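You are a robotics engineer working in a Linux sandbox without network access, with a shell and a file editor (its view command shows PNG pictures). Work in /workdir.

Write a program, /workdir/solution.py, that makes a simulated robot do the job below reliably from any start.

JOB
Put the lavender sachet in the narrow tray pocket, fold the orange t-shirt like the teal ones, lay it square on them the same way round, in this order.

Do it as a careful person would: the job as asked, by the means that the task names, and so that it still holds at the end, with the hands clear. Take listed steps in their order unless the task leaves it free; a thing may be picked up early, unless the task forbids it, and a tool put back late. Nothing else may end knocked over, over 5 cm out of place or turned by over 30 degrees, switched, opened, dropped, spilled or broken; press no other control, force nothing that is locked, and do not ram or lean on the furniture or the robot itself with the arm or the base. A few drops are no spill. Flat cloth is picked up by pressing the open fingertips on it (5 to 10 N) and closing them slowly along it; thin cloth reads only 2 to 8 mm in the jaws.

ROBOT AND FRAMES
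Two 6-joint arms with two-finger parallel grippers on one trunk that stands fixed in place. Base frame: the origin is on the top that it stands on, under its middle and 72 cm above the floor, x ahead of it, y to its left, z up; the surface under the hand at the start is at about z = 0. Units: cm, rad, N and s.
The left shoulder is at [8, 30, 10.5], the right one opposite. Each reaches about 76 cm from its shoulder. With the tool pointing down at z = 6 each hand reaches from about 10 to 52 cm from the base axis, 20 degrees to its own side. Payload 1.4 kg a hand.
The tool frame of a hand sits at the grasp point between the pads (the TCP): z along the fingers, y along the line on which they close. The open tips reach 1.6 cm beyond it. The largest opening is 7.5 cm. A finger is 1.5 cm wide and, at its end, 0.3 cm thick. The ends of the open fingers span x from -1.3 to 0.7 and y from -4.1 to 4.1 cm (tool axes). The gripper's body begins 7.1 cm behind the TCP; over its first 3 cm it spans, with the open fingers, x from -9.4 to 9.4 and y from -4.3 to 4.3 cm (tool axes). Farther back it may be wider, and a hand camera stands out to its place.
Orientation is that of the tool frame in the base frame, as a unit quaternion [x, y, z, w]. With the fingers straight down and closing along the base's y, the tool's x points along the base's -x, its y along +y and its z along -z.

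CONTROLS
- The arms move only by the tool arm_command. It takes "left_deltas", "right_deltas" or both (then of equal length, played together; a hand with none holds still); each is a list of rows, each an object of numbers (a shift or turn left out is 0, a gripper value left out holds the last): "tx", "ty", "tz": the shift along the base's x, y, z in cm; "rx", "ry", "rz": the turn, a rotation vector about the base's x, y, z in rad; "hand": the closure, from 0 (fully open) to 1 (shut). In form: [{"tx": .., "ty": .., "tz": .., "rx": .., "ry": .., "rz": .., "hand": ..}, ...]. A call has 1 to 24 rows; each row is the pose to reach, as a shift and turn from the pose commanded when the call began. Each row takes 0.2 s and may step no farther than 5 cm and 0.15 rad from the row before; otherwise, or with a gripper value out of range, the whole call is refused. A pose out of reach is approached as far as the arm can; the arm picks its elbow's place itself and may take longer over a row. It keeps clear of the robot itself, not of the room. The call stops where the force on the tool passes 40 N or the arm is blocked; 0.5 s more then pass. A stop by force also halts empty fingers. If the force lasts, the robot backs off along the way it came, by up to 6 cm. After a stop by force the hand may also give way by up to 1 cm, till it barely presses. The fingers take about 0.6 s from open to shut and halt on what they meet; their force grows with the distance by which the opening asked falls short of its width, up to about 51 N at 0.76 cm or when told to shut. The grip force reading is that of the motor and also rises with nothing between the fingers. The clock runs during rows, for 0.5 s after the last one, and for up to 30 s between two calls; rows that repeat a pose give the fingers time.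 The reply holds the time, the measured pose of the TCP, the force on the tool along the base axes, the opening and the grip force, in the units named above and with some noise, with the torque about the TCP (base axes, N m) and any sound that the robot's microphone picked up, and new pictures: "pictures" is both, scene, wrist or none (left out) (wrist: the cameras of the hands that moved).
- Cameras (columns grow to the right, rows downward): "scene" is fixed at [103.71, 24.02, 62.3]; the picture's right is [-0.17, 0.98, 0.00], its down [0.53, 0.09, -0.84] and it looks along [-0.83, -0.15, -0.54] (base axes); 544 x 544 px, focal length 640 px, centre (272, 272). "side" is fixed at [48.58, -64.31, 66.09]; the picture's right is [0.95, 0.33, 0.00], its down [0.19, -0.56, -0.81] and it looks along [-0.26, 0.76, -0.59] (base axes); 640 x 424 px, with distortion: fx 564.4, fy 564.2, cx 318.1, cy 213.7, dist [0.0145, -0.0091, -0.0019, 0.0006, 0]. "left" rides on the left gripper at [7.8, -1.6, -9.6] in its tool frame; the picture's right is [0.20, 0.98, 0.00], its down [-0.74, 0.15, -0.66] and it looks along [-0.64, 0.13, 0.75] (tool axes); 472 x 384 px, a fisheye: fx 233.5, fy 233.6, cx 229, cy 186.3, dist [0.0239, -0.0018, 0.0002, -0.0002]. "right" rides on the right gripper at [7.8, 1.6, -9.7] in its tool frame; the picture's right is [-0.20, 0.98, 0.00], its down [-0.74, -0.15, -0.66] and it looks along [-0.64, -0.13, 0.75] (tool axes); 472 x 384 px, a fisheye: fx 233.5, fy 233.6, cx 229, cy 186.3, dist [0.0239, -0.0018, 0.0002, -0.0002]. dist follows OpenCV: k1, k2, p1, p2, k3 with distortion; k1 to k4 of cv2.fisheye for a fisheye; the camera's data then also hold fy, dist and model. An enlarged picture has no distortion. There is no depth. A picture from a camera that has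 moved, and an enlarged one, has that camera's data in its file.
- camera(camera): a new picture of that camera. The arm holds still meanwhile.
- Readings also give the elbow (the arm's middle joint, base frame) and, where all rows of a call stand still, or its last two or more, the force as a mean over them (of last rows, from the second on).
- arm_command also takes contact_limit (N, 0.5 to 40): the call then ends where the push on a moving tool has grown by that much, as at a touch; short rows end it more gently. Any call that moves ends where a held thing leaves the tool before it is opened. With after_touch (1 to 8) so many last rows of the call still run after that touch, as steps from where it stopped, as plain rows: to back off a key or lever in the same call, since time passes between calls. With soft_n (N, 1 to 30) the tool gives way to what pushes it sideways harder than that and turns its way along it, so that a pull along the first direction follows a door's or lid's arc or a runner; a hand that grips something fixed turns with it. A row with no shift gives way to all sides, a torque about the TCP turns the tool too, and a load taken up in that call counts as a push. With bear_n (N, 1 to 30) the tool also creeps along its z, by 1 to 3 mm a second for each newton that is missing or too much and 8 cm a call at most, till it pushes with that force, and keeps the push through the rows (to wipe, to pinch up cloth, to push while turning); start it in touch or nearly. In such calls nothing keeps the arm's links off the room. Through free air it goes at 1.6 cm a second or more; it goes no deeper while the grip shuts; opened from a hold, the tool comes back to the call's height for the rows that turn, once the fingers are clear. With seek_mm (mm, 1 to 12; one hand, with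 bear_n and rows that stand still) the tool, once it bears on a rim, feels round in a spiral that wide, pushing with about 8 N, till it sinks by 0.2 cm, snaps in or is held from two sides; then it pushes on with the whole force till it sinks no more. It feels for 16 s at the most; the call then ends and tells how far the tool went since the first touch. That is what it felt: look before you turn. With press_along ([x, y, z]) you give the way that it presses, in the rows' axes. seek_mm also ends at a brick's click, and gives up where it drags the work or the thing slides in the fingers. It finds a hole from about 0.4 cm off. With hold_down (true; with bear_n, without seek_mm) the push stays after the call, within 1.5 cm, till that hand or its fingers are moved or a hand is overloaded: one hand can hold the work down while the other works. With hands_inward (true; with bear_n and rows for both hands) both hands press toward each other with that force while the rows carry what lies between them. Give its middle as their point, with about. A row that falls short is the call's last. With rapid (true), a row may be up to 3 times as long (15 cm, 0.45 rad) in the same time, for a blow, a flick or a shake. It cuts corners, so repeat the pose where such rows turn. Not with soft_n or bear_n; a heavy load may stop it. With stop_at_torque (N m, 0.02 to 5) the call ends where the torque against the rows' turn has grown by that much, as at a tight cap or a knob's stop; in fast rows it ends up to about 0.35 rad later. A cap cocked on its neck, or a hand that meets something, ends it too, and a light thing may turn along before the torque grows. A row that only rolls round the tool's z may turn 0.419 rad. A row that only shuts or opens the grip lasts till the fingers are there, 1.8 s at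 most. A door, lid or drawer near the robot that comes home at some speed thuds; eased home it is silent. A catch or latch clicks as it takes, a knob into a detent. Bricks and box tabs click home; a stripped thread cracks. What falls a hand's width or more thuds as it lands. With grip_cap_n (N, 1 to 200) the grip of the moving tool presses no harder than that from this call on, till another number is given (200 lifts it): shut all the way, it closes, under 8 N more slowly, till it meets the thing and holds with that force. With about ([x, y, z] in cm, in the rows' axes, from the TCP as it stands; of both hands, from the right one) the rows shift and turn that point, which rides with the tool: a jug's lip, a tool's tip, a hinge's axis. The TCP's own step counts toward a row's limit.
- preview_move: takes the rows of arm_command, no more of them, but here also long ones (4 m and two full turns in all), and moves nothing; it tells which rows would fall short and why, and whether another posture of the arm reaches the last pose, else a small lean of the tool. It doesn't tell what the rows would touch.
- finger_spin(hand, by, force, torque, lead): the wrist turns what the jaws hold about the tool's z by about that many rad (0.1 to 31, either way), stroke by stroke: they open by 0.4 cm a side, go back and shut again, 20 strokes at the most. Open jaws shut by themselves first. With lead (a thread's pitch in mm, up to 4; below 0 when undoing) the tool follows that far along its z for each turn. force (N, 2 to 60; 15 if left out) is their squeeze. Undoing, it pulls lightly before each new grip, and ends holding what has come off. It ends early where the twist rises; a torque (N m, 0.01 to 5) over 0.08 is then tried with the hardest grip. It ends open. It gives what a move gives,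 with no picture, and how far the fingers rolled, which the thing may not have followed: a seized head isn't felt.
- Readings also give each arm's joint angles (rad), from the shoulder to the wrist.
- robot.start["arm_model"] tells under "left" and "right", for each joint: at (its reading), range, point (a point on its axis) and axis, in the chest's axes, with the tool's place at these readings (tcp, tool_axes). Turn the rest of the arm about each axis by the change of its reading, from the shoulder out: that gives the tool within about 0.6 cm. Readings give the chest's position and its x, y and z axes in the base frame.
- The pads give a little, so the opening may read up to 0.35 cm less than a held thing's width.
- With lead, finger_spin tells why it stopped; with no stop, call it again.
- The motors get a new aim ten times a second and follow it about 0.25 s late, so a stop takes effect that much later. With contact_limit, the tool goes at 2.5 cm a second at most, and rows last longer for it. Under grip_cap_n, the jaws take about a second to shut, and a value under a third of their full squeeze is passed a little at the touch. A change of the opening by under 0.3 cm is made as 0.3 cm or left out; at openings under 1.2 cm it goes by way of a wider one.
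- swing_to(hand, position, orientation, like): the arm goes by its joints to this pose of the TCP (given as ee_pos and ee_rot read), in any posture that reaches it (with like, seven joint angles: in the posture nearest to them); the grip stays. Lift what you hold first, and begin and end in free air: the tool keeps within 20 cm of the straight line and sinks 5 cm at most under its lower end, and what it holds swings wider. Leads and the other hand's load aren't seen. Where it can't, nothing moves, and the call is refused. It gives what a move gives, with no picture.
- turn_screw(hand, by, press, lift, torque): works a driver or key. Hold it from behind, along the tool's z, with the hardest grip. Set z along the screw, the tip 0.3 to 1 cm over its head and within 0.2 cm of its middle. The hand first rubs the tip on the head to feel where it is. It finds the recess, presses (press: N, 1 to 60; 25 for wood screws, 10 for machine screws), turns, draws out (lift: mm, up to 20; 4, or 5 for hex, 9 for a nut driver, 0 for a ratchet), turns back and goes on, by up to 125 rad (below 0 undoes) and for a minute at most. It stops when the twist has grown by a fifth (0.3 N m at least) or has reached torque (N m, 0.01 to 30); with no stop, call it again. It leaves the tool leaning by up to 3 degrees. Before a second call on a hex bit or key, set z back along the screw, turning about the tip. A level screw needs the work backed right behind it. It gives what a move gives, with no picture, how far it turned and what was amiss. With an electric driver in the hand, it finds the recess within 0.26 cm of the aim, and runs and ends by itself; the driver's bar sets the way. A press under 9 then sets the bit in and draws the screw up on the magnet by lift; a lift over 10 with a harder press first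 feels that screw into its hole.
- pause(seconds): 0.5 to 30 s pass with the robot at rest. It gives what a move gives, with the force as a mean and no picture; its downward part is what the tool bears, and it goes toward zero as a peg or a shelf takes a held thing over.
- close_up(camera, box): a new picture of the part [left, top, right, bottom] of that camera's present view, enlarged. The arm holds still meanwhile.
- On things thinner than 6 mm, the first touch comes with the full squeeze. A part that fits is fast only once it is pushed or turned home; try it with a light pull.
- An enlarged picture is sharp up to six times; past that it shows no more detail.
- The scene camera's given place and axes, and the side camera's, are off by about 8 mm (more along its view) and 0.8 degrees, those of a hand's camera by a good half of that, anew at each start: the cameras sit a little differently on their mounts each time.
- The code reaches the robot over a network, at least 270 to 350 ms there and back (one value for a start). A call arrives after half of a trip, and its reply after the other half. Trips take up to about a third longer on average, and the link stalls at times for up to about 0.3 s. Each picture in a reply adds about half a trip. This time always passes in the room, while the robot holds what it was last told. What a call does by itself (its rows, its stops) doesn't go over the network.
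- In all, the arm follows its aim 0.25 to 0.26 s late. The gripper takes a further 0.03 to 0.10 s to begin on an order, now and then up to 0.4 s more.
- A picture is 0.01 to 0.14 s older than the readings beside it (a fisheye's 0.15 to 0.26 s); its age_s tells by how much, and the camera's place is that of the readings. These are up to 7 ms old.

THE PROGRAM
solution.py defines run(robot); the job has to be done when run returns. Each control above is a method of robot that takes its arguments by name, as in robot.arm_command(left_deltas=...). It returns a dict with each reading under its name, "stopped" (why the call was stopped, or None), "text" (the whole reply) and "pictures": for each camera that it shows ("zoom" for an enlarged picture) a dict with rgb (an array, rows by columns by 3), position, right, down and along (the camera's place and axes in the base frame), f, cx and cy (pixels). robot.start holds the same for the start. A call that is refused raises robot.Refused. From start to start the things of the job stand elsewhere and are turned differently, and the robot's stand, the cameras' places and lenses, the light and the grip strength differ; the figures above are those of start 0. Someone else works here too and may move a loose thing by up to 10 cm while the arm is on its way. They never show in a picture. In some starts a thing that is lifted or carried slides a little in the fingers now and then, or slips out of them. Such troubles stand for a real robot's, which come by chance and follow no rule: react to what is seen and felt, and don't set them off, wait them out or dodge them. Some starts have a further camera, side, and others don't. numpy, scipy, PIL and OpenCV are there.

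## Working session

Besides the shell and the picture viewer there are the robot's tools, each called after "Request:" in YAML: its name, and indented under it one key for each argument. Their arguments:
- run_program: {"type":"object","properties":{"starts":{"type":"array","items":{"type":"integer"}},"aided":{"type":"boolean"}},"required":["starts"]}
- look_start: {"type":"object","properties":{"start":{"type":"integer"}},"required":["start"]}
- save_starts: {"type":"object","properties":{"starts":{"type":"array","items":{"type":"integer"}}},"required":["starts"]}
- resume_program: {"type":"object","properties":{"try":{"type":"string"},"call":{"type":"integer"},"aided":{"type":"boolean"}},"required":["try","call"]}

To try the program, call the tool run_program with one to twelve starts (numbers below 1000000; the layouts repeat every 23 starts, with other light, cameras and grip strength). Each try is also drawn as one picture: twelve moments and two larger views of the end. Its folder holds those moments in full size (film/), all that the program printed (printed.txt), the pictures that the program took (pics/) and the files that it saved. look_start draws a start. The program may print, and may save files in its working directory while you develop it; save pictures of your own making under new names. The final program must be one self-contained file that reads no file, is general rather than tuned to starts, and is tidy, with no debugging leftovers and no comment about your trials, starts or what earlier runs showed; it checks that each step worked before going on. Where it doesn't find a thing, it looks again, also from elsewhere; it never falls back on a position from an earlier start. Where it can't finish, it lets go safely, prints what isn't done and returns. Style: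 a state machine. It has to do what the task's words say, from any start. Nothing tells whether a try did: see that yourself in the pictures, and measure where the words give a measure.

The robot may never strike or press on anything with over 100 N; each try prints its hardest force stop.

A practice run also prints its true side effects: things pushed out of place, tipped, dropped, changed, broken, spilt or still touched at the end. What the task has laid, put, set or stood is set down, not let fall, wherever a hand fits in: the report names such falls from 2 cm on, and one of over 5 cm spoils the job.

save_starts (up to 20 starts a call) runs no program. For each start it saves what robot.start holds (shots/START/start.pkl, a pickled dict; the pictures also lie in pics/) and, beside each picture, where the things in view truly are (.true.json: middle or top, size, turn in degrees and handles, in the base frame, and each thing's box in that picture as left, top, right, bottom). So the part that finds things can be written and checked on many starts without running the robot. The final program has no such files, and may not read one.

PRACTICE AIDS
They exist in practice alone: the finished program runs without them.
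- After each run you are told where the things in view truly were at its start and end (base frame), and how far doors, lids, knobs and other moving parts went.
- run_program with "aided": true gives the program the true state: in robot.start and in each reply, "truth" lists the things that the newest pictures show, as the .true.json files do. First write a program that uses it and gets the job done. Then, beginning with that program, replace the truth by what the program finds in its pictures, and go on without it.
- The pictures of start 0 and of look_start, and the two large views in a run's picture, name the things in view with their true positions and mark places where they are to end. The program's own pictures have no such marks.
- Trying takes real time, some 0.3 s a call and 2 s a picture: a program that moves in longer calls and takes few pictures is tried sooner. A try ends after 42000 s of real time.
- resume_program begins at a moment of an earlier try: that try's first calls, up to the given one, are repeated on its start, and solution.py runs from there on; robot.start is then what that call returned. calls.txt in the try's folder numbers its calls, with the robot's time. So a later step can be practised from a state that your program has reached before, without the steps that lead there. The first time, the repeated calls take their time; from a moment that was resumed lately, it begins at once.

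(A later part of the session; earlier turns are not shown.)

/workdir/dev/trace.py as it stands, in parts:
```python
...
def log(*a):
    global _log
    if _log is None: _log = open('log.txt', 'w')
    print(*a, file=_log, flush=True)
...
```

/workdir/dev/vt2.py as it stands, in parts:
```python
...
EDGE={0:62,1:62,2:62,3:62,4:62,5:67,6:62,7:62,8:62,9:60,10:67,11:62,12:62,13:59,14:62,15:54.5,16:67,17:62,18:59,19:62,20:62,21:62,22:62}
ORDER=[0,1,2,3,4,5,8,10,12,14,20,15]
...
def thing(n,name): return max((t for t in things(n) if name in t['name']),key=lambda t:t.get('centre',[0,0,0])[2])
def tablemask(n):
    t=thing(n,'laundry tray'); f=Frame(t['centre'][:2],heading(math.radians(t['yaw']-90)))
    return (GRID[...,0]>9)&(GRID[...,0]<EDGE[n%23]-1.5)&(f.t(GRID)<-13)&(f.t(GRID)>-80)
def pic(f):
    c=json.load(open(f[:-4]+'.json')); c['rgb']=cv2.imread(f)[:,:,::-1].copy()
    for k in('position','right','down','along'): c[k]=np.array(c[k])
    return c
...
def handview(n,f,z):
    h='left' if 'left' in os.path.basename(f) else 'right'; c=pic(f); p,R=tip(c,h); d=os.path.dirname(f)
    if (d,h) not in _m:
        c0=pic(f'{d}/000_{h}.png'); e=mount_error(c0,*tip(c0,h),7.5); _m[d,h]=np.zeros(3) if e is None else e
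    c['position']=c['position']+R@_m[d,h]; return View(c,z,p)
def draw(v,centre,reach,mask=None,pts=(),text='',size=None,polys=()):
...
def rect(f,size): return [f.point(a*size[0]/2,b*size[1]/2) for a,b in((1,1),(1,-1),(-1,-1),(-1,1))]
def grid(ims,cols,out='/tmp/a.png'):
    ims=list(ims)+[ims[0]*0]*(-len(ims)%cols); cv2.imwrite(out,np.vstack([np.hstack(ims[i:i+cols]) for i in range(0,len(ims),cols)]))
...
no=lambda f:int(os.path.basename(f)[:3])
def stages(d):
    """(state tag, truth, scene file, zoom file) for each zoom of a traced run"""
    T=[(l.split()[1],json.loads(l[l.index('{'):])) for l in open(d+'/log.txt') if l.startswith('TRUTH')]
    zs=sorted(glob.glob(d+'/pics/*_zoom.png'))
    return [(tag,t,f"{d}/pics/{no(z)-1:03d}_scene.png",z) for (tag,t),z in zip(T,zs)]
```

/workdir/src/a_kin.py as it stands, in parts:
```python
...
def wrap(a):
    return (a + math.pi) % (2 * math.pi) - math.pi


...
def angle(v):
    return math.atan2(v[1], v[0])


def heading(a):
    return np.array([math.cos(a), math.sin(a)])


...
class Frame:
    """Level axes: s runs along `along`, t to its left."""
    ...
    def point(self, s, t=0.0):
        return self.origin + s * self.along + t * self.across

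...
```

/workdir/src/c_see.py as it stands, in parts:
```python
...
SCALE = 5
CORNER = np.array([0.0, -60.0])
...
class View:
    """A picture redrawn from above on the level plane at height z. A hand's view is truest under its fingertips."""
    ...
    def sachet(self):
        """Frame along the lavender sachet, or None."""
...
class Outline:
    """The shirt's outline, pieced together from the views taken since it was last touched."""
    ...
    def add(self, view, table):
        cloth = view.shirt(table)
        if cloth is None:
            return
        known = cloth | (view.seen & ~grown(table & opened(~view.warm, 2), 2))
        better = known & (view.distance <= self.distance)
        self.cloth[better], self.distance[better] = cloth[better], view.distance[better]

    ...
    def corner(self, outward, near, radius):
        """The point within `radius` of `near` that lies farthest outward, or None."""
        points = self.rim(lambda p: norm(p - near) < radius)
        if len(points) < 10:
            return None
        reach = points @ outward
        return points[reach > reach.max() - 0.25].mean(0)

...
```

View /tmp/a.png

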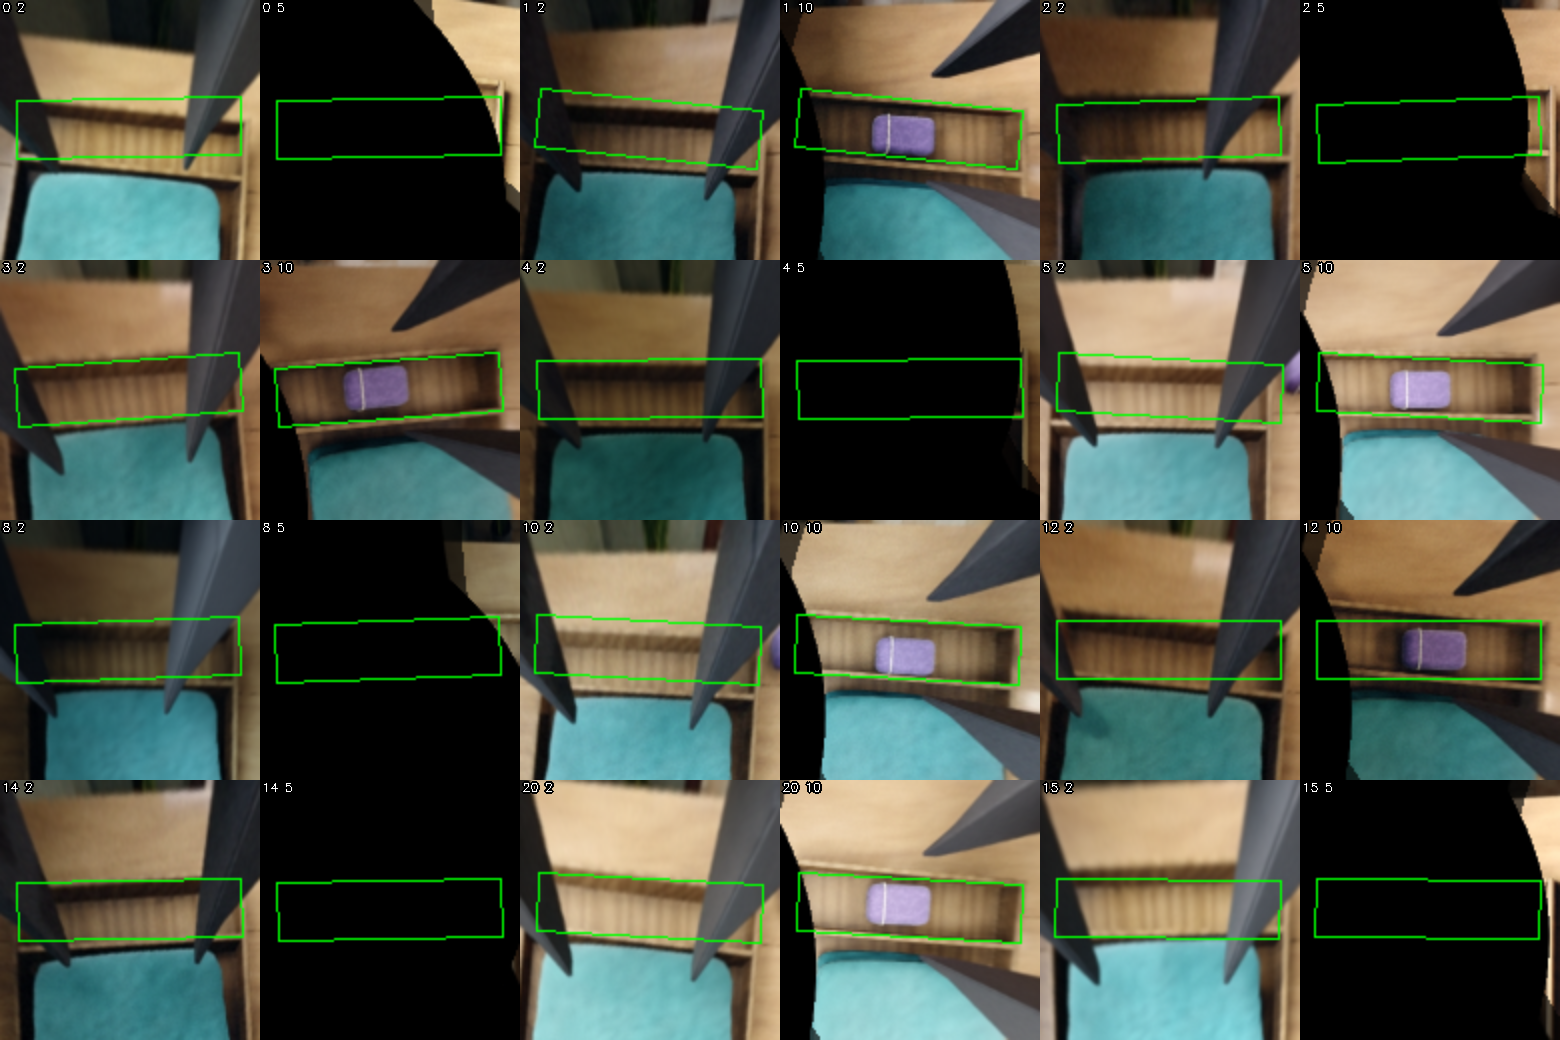

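```bash
cd /workdir && cat > /tmp/p.py <<'E'
exec(open('/workdir/dev/vt2.py').read())
def pocket(self, guess):
    s, t = np.mgrid[-6:6.01:0.1, -9:9.01:0.4]
    light = np.float32(np.where(self.seen, np.log(self.light + 8), np.nan))
    best = 0.0, None
    for swerve in np.arange(-0.12, 0.121, 0.01):
        frame = Frame(guess.origin, guess.along + swerve * guess.across)
        cells = np.float32((frame.point(s[..., None], t[..., None]) - CORNER) * SCALE)
        patch = cv2.remap(light, cells[..., ::-1].copy(), None, cv2.INTER_LINEAR)
        step = patch[4:] - patch[:-4]
        step = np.nan_to_num(np.clip(step, -0.15, 0.15)).mean(1)
        score = step[58:] - step[:-58]
        score = np.minimum(score, 3 * np.minimum(step[58:], -step[:-58]) + 0.05)
        shifts = s[31:-31, 0]
        i = np.where(abs(shifts) < 2.2, score, -1).argmax()
        if score[i] > best[0]: best = score[i], Frame(frame.point(shifts[i]), frame.along)
    return best
ims=[]
for n in ORDER:
    d=f'runs/014_start{n}/pics'; fs=sorted(glob.glob(d+'/*_left.png'))
    po=thing(n,'pocket'); f=Frame(po['top'][:2],heading(math.radians(po['yaw']-90)))
    ff=[x for x in fs if os.path.exists(f'{d}/{no(x)+1:03d}_scene.png') and 8<no(x)<18][0]
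    v=handview(n,ff,2.4); t0=time.time()
    sc,p=pocket(v,Frame(f.point(-1.0,.5),f.along+.05*f.across)); t0=time.time()-t0
    sa=handview(n,ff,2.0).sachet()
    end=[l for l in open(f'runs/014_start{n}/log.txt') if l.startswith('END')][0]; ts=[t for t in json.loads(end[4:]) if 'sachet' in t['name']]
    print(n,no(ff),round(sc,3),'s',round(f.s(p.origin),2),'yaw',round(math.degrees(wrap(angle(p.along)-angle(f.along))),1),'sachet',sa and (round(p.s(sa.origin),2),round(float(abs(sa.along@p.along)),2)),ts and (round(f.s(np.array(ts[0]['centre'][:2])),2),ts[0]['centre'][2],ts[0]['tilt']),round(t0,2))
    ims.append(draw(v,f.origin,13,polys=[(rect(p,(5.8,22.4)),(0,255,0))],text=f'{n}',size=300))
grid(ims,4)
E
python /tmp/p.py
```

```text
0 11 0.209 s 0.2 yaw -4.0 sachet (np.float64(-0.69), 0.05) (np.float64(-0.71), 2.5, 28) 0.01
1 10 0.287 s -0.5 yaw 0.6 sachet (np.float64(-0.36), 0.01) (np.float64(-0.5), 1.7, 0) 0.01
2 11 0.287 s 0.5 yaw -3.4 sachet (np.float64(-0.27), 0.02) (np.float64(-0.19), 1.7, 0) 0.01
3 10 0.297 s 0.1 yaw 0.6 sachet (np.float64(0.37), 0.0) (np.float64(0.37), 1.7, 0) 0.01
4 11 0.292 s -0.2 yaw -1.1 sachet (np.float64(-0.43), 0.06) (np.float64(-0.7), 2.5, 28) 0.01
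5 10 0.293 s 0.3 yaw 1.1 sachet (np.float64(-0.53), 0.03) (np.float64(-0.52), 1.7, 0) 0.01
8 11 0.181 s 0.1 yaw -2.3 sachet (np.float64(-0.48), 0.0) (np.float64(-0.01), 1.7, 0) 0.01
10 10 0.283 s 0.1 yaw -1.7 sachet (np.float64(-0.69), 0.08) (np.float64(-0.89), 1.7, 0) 0.01
12 10 0.27 s 0.5 yaw -4.0 sachet (np.float64(-1.52), 0.07) (np.float64(-0.4), 1.7, 0) 0.01
14 11 0.29 s -0.0 yaw 0.6 sachet (np.float64(-0.46), 0.03) (np.float64(-0.49), 1.7, 0) 0.01
20 10 0.282 s 0.3 yaw -1.1 sachet (np.float64(-0.01), 0.02) (np.float64(0.05), 1.7, 0) 0.01Traceback (most recent call last):
  File "/tmp/p.py", line 22, in <module>
    ff=[x for x in fs if os.path.exists(f'{d}/{no(x)+1:03d}_scene.png') and 8<no(x)<18][0]
       ~~~~~~~~~~~~~~~~~~~~~~~~~~~~~~~~~~~~~~~~~~~~~~~~~~~~~~~~~~~~~~~~~~~~~~~~~~~~~~~~^^^
IndexError: list index out of range
```

View /tmp/a.png

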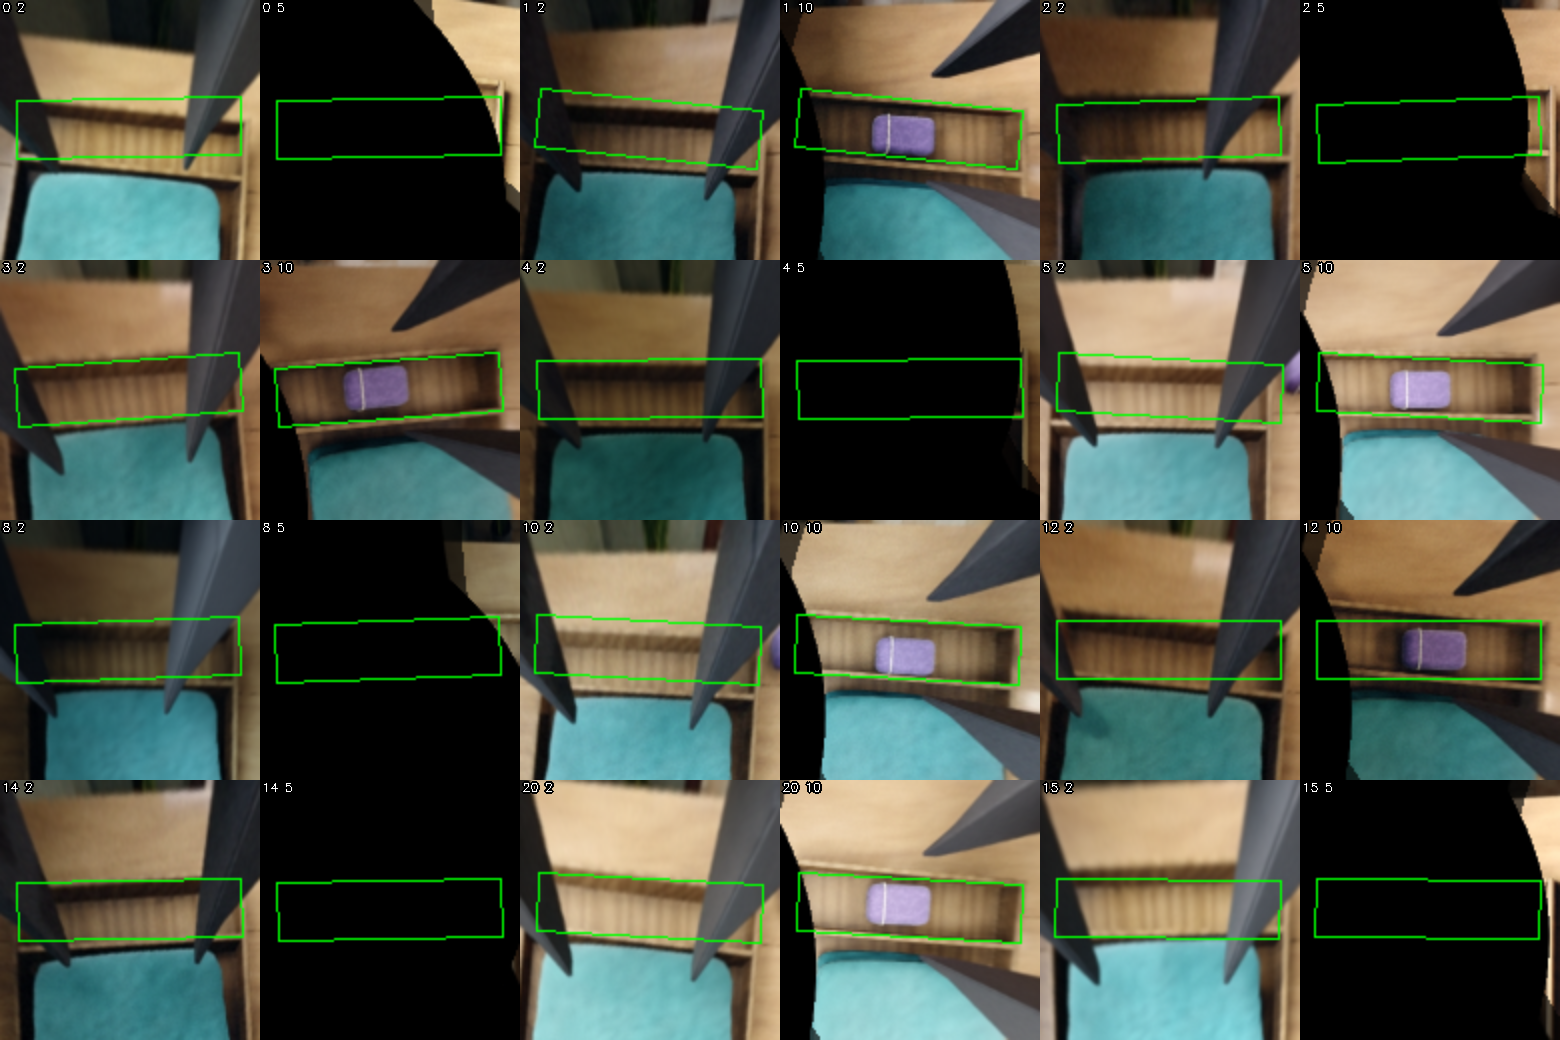

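```bash
cd /workdir && cat > /tmp/p.py <<'E'
exec(open('/workdir/dev/vt2.py').read())
ims=[]
for n in ORDER:
    d=f'runs/014_start{n}'; st=stages(d)[0]; tag,t,sc,z=st
    lane=[float(re.search(r'l cmd\[33.0, ([-\d.]+), 28.5',l).group(1))-15 for l in open(d+'/log.txt') if re.search(r'l cmd\[33.0, ([-\d.]+), 28.5',l)][0]
    v=View(pic(sc),0.3); o=Outline(); o.add(v,tablemask(n))
    c=o.corner(heading(-2.2),np.array([26,lane-7]),11)
    oc=np.array(t['own_corners']); print(n,lane,np.round(oc[3]-[0,lane,0],1),'hem',np.round(oc[0]-[0,lane,0],1),np.round(oc[1]-[0,lane,0],1),'heap',thing(n,'orange')['centre'])
    ims.append(draw(v,[27,lane-4],22,o.cloth,[(c,(255,0,0)),(oc[3],(0,255,0))],text=f'{n}',size=330))
grid(ims,4)
E
python /tmp/p.py
```

```text
0 -3.8000000000000007 [23.9 -6.3  0.1] hem [37.1 -6.8  0.3] [28.7 10.6  2.6] heap [28.8, -18.3, 3.2]
1 1.3000000000000007 [ 26.4 -11.1   0.1] hem [40.2 -8.1  0.3] [33.2  8.2  0.2] heap [34.2, -14.9, 3.2]
2 -13.7 [26.6 -9.7  0.2] hem [41.  -6.3  0.6] [35.   6.6  0.1] heap [36.3, -31.3, 3.2]
3 -3.4000000000000004 [ 28.2 -11.3   0.2] hem [42.1 -7.3  0.3] [33.8  5.2  0.2] heap [37.5, -20.8, 3.2]
4 -3.6999999999999993 [22.8 -7.9  0.1] hem [38.  -8.2  0.2] [30.9 10.7  0.2] heap [31.5, -18.8, 3.2]
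5 -7.5 [ 26.6 -10.8   0.2] hem [41.3 -9.1  0.2] [33.3  7.5  0.2] heap [36.6, -24.0, 3.2]
8 -4.699999999999999 [25.5 -9.5  0.2] hem [40.1 -8.5  0.2] [33.9 10.   0.2] heap [35.1, -21.3, 3.2]
10 -8.9 [27.1 -8.7  0.1] hem [38.3 -8.8  0.2] [31.   8.4  0.2] heap [32.9, -22.5, 3.2]
12 3.0 [27.9 -8.9  0.2] hem [43.4 -6.6  0.2] [32.9 12.6  0.2] heap [38.5, -10.6, 3.2]
14 1.6000000000000014 [24.5 -6.8  0.2] hem [40.7 -8.8  0.2] [33.  13.7  0.3] heap [34.5, -16.4, 3.2]
20 3.0 [29.7 -9.4  0.1] hem [40.5 -8.5  0.2] [31.9  8.9  0.2] heap [35.1, -10.7, 3.2]
15 3.0 [34.3 -8.6  0.1] hem [42.8 -3.4  0.1] [31.5 10.1  0.2] heap [35.1, -3.1, 3.2]
```

View /tmp/a.png

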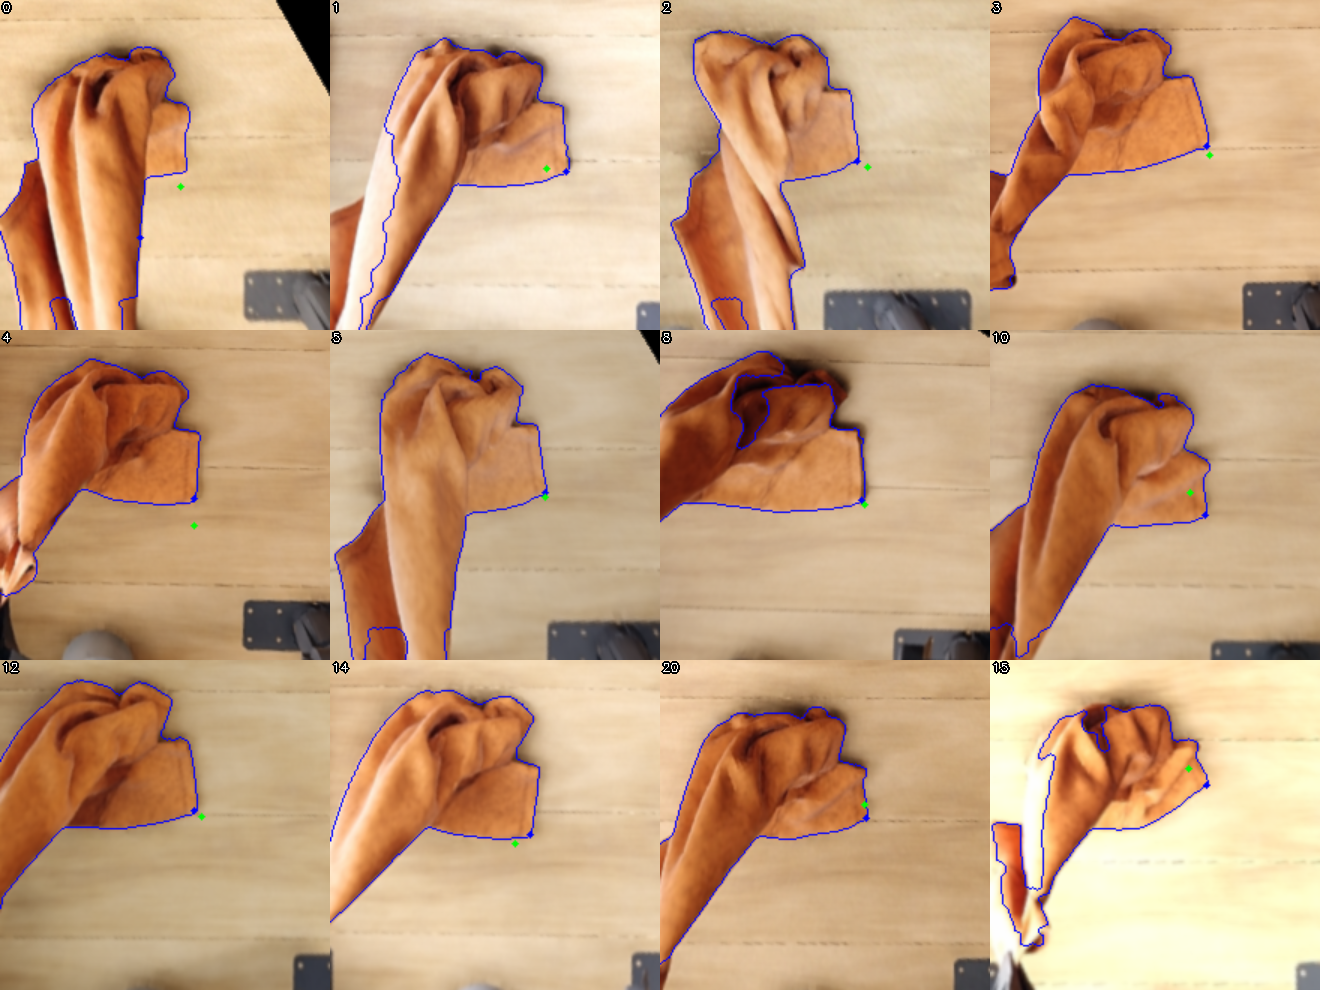

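```bash
cd /workdir && python - <<'E'
exec(open('/workdir/dev/vt2.py').read())
for n in range(23):
    t=thing(n,'laundry tray'); h=thing(n,'orange'); p=thing(n,'teal'); lane=np.clip(t['centre'][1]-34,-17,3)
    print(n,'tray',t['centre'][:2],t['yaw'],'heap',h['centre'][:2],'heap-lane',round(h['centre'][1]-lane,1),'edge',EDGE[n],'sachet',thing(n,'sachet')['centre'][:2])
E
cat dev/mock2.py
```

```text
0 tray [34.1, 30.0] 91.0 heap [28.8, -18.3] heap-lane -14.3 edge 62 sachet [51.0, 12.0]
1 tray [31.4, 35.8] 84.0 heap [34.2, -14.9] heap-lane -16.7 edge 62 sachet [50.2, 17.1]
2 tray [34.3, 20.9] 92.0 heap [36.3, -31.3] heap-lane -18.2 edge 62 sachet [51.3, 0.7]
3 tray [33.5, 30.3] 94.0 heap [37.5, -20.8] heap-lane -17.1 edge 62 sachet [48.7, 11.8]
4 tray [33.6, 30.4] 91.0 heap [31.5, -18.8] heap-lane -15.2 edge 62 sachet [48.6, 10.5]
5 tray [36.5, 26.2] 87.0 heap [36.6, -24.0] heap-lane -16.2 edge 67 sachet [53.4, 8.0]
6 tray [33.1, 30.2] 89.0 heap [30.8, -14.8] heap-lane -11.0 edge 62 sachet [50.8, 12.0]
7 tray [34.3, 20.9] 89.0 heap [31.1, -24.9] heap-lane -11.8 edge 62 sachet [48.4, 1.8]
8 tray [33.4, 30.1] 92.0 heap [35.1, -21.3] heap-lane -17.4 edge 62 sachet [49.2, 10.2]
9 tray [34.0, 19.0] 90.0 heap [28.9, -26.2] heap-lane -11.2 edge 60 sachet [50.7, 0.3]
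10 tray [36.6, 25.2] 87.0 heap [32.9, -22.5] heap-lane -13.7 edge 67 sachet [53.1, 7.5]
11 tray [32.7, 29.7] 89.0 heap [39.3, -13.7] heap-lane -9.4 edge 62 sachet [51.2, 10.9]
12 tray [31.9, 40.8] 90.0 heap [38.5, -10.6] heap-lane -13.6 edge 62 sachet [52.0, 20.3]
13 tray [29.0, 39.0] 90.0 heap [35.0, -5.0] heap-lane -8.0 edge 59 sachet [45.9, 20.6]
14 tray [31.9, 35.7] 91.0 heap [34.5, -16.4] heap-lane -18.1 edge 62 sachet [48.5, 13.9]
15 tray [28.8, 45.1] 89.0 heap [35.1, -3.1] heap-lane -6.1 edge 54.5 sachet [45.1, 24.4]
16 tray [39.0, 24.0] 90.0 heap [32.4, -23.5] heap-lane -13.5 edge 67 sachet [53.4, 6.6]
17 tray [31.9, 39.8] 87.0 heap [36.8, -9.8] heap-lane -12.8 edge 62 sachet [51.4, 21.4]
18 tray [29.5, 25.4] 94.0 heap [27.0, -21.6] heap-lane -13.0 edge 59 sachet [45.3, 6.3]
19 tray [33.8, 41.1] 92.0 heap [38.6, -5.7] heap-lane -8.7 edge 62 sachet [52.1, 20.6]
20 tray [32.1, 40.2] 87.0 heap [35.1, -10.7] heap-lane -13.7 edge 62 sachet [50.1, 20.9]
21 tray [34.0, 19.0] 90.0 heap [29.0, -26.8] heap-lane -11.8 edge 62 sachet [48.2, -0.9]
22 tray [32.0, 20.7] 95.0 heap [37.5, -30.7] heap-lane -17.4 edge 62 sachet [50.1, 0.7]
"""Kinematic stand-in with synthetic pictures; the shirt's shape is scripted from the job's state."""
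import sys,pickle,json,os,time,io,contextlib,numpy as np,cv2
from scipy.spatial.transform import Rotation as Rot
sys.path[:0]=['/workdir']
import solution as S
EDGE={0:62,1:62,2:62,3:62,4:62,5:67,6:62,7:62,8:62,9:60,10:67,11:62,12:62,13:59,14:62,15:54.5,16:67,17:62,18:59,19:62,20:62,21:62,22:62}
def rect(c,yaw,l,w): f=S.Frame(c[:2],S.heading(yaw)); return np.array([f.point(a*l/2,b*w/2) for a,b in((1,1),(1,-1),(-1,-1),(-1,1))])
class Mock:
    class Refused(Exception): pass
    def __init__(s,n):
        s.n=n; s.start=pickle.load(open(f'/workdir/shots/{n}/start.pkl','rb')); s.T=json.load(open(f'/workdir/shots/{n}/pics/000_scene.true.json'))['things']; s.start['truth']=s.T
        s.t=0; s.cmd={h:(np.array(s.start[h+'_ee_pos']),Rot.from_quat(s.start[h+'_ee_rot'])) for h in S.HANDS}; s.notes={}; s.q={}; s.w={h:7.5 for h in S.HANDS}
        s.mount={h:(s.cmd[h][1].inv().apply(np.array(s.start['pictures'][h]['position'])-s.cmd[h][0]),{k:s.cmd[h][1].inv().apply(s.start['pictures'][h][k]) for k in('right','down','along')}) for h in S.HANDS}
        get=lambda k:max((t for t in s.T if k in t['name']),key=lambda t:t.get('centre',[0,0,0])[2]); s.pile=get('teal'); s.sachet=dict(get('sachet')); s.heap=get('orange'); s.stage='heap'; s.folded=set(); s.rays={}
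    def cloth(s):
        job=S.DEV['job']; y=job.lane
        if s.stage=='heap':
            c=np.array(s.heap['centre'][:2]); k=np.array(s.heap['own_corners'][2][:2]); d=S.unit(k-c); e=S.left_of(d)
            return np.array([k,c+4*d+7*e,c-9*d+6*e,c-9*d-6*e,c+4*d-7*e]),0
        if s.stage=='one': return np.array([[25,y-6.5],[34,y-6.5],[38,y+10],[25,y+10]]),0
        far=min(55,job.table_edge-3.5)
        if s.stage=='spread': return np.array([[far-26,y-15],[far-5,y-15],[far,y-23],[far,y+22],[far-5,y+15],[far-26,y+15]]),0
        if s.stage=='piled': return rect(s.pile['centre'],np.radians(s.pile['yaw']-90),22,18.5),6.5
        if s.stage=='half': return rect([s.hem+9,y],0,22,18.4),1
        side=lambda h:np.array([[0,9.2],[38.7,9.2],[39.7,7.5],[42,5.5]] if h in s.folded else [[0,15],[24,15],[24,19],[35,19],[39.7,7.5],[42,5.5]])*[1,S.SIDE[h]]
        return np.vstack([side('left'),side('right')[::-1]])+[s.hem,y],0
    def render(s,name):
        p=dict(s.start['pictures'][name])
        if name!='scene':
            c,R=s.cmd[name]; p['position']=c+R.apply(s.mount[name][0]); p.update({k:R.apply(v) for k,v in s.mount[name][1].items()})
        H,W=p['rgb'].shape[:2]; v,u=np.mgrid[:H,:W]; x,y=(u-p['cx'])/p['f'],(v-p['cy'])/p['f']; z=np.ones_like(x)
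        if name!='scene':
            td=np.hypot(x,y)+1e-9; t=td
            for _ in range(3): t=td/(1+p['dist'][0]*t*t+p['dist'][1]*t**4)
            x,y,z=x/td*np.sin(t),y/td*np.sin(t),np.cos(t)
        d=x[...,None]*np.array(p['right'])+y[...,None]*np.array(p['down'])+z[...,None]*np.array(p['along']); im=np.full((H,W,3),40,np.uint8); o=np.array(p['position'])
        layers=[(np.array([[-10,-90],[EDGE[s.n%23],-90],[EDGE[s.n%23],90],[-10,90]]),0,(205,172,130)),(rect(s.pile['centre'],np.radians(s.pile['yaw']-90),22.1,17.5),3.8,(50,140,135)),
                (rect(s.sachet['centre'],np.radians(s.sachet['yaw']),6.2,4),1.4,(150,125,190))]
        if 'job' in S.DEV: layers.append((*s.cloth(),(220,135,75)))
        for poly,h,col in layers:
            k=(h-o[2])/np.minimum(d[...,2],-1e-3); g=((o[:2]+k[...,None]*d[...,:2]+[20,100])*8).astype(np.float32)
            m=np.zeros((1600,900),np.uint8); cv2.fillPoly(m,[np.round((poly+[20,100])*8).astype(np.int32)],1)
            im[cv2.remap(m,np.clip(g,-5,3000),None,cv2.INTER_NEAREST)>0]=col
        p['rgb']=np.clip(im+np.random.normal(0,2,im.shape),0,255).astype(np.uint8); return p
    def arm_command(s,pictures=None,**k):
        r={'stopped':None,'text':'','truth':s.T}; old=dict(s.cmd); n=max(len(k.get(h+'_deltas',[])) for h in old); assert n<=24; st=S.DEV['state']
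        for i in range(n):
            tips={}
            for h in old:
                if h+'_deltas' in k:
                    w=k[h+'_deltas'][i]; p=old[h][0]+[w['tx'],w['ty'],w['tz']]; R=Rot.from_rotvec([w['rx'],w['ry'],w['rz']])*old[h][1]
                    assert np.linalg.norm(p-s.cmd[h][0])<=5 and (R*s.cmd[h][1].inv()).magnitude()<=.15,(st,h,i); s.cmd[h]=(p,R)
                    was=s.w[h]; s.w[h]=max(7.5*(1-w['hand']),4.1 if st=='stow_sachet' else .3); tip=p+1.6*R.as_matrix()[:,2]
                    if st=='stow_sachet' and was<4.2<s.w[h]: s.sachet.update(centre=tip,yaw=np.degrees(S.angle(R.as_matrix()[:,0])))
                    if st=='take_first_sleeve' and was<.31 and tip[2]>20: s.stage='one'
                    if was<.31<s.w[h]:
                        if st=='spread_by_sleeves': s.stage='spread'
                        if st=='spread_by_hem': s.stage='flat'; s.hem=tip[0]-1.3
                        if st=='fold_sides': s.folded.add('right' if s.grabbed[h]<S.DEV['job'].lane else 'left')
                        if st=='fold_in_half': s.stage='half'
                        if st=='stack': s.stage='piled'
                    if s.w[h]<.31<was: s.grabbed=dict(getattr(s,'grabbed',{}),**{h:tip[1]})
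                M=s.cmd[h][1].as_matrix(); tips[h]=(s.cmd[h][0]+1.6*M[:,2],M); q=S.joints(h,*tips[h])
                if not ((q>S.Q_LOW-.02)&(q<S.Q_HIGH+.02)).all() and s.t>1: s.notes[st+' reach '+h[0]]=tips[h][0].round(0).tolist()
                if h in s.q and abs(q-s.q[h]).max()>.5: s.notes[st+' jump '+h[0]]=round(float(abs(q-s.q[h]).max()),2)
                s.q[h]=q
            g=S.gap(*(S.spheres(h,*tips[h]) for h in S.HANDS))
            if g<1.0: s.notes[st+' gap']=min(round(float(g),1),s.notes.get(st+' gap',9))
        for h in old: r.update({h+'_ee_pos':s.cmd[h][0].round(2).tolist(),h+'_ee_rot':s.cmd[h][1].as_quat(),h+'_force':[0,0,0],h+'_grip_width':round(s.w[h],2)})
        r['pictures']={c:s.render(c) for c in (['scene'] if pictures in('scene','both') else [])+[h for h in old if pictures in('wrist','both') and h+'_deltas' in k]}
        s.t+=n*.2+.9; r['time_s']=s.t; return r
    def close_up(s,**k): s.t+=.55
def one(n):
    os.makedirs(f'/tmp/mock/start{n}',exist_ok=True); os.chdir(f'/tmp/mock/start{n}'); S._log=None; S.DEV.pop('job',0)
    m=Mock(n); t=time.time(); out=io.StringIO()
    with contextlib.redirect_stdout(out): S.run(m)
    return f"{n} sim {m.t:.0f} cpu {time.time()-t:.0f} {m.stage} {m.notes} {' | '.join(dict.fromkeys(out.getvalue().splitlines()))[:330]}"
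if __name__=='__main__':
    import multiprocessing as mp
    with mp.Pool(2,maxtasksperchild=1) as P:
        for l in P.imap(one,[int(a) for a in sys.argv[1:]] or range(23)): print(l,flush=True)
```

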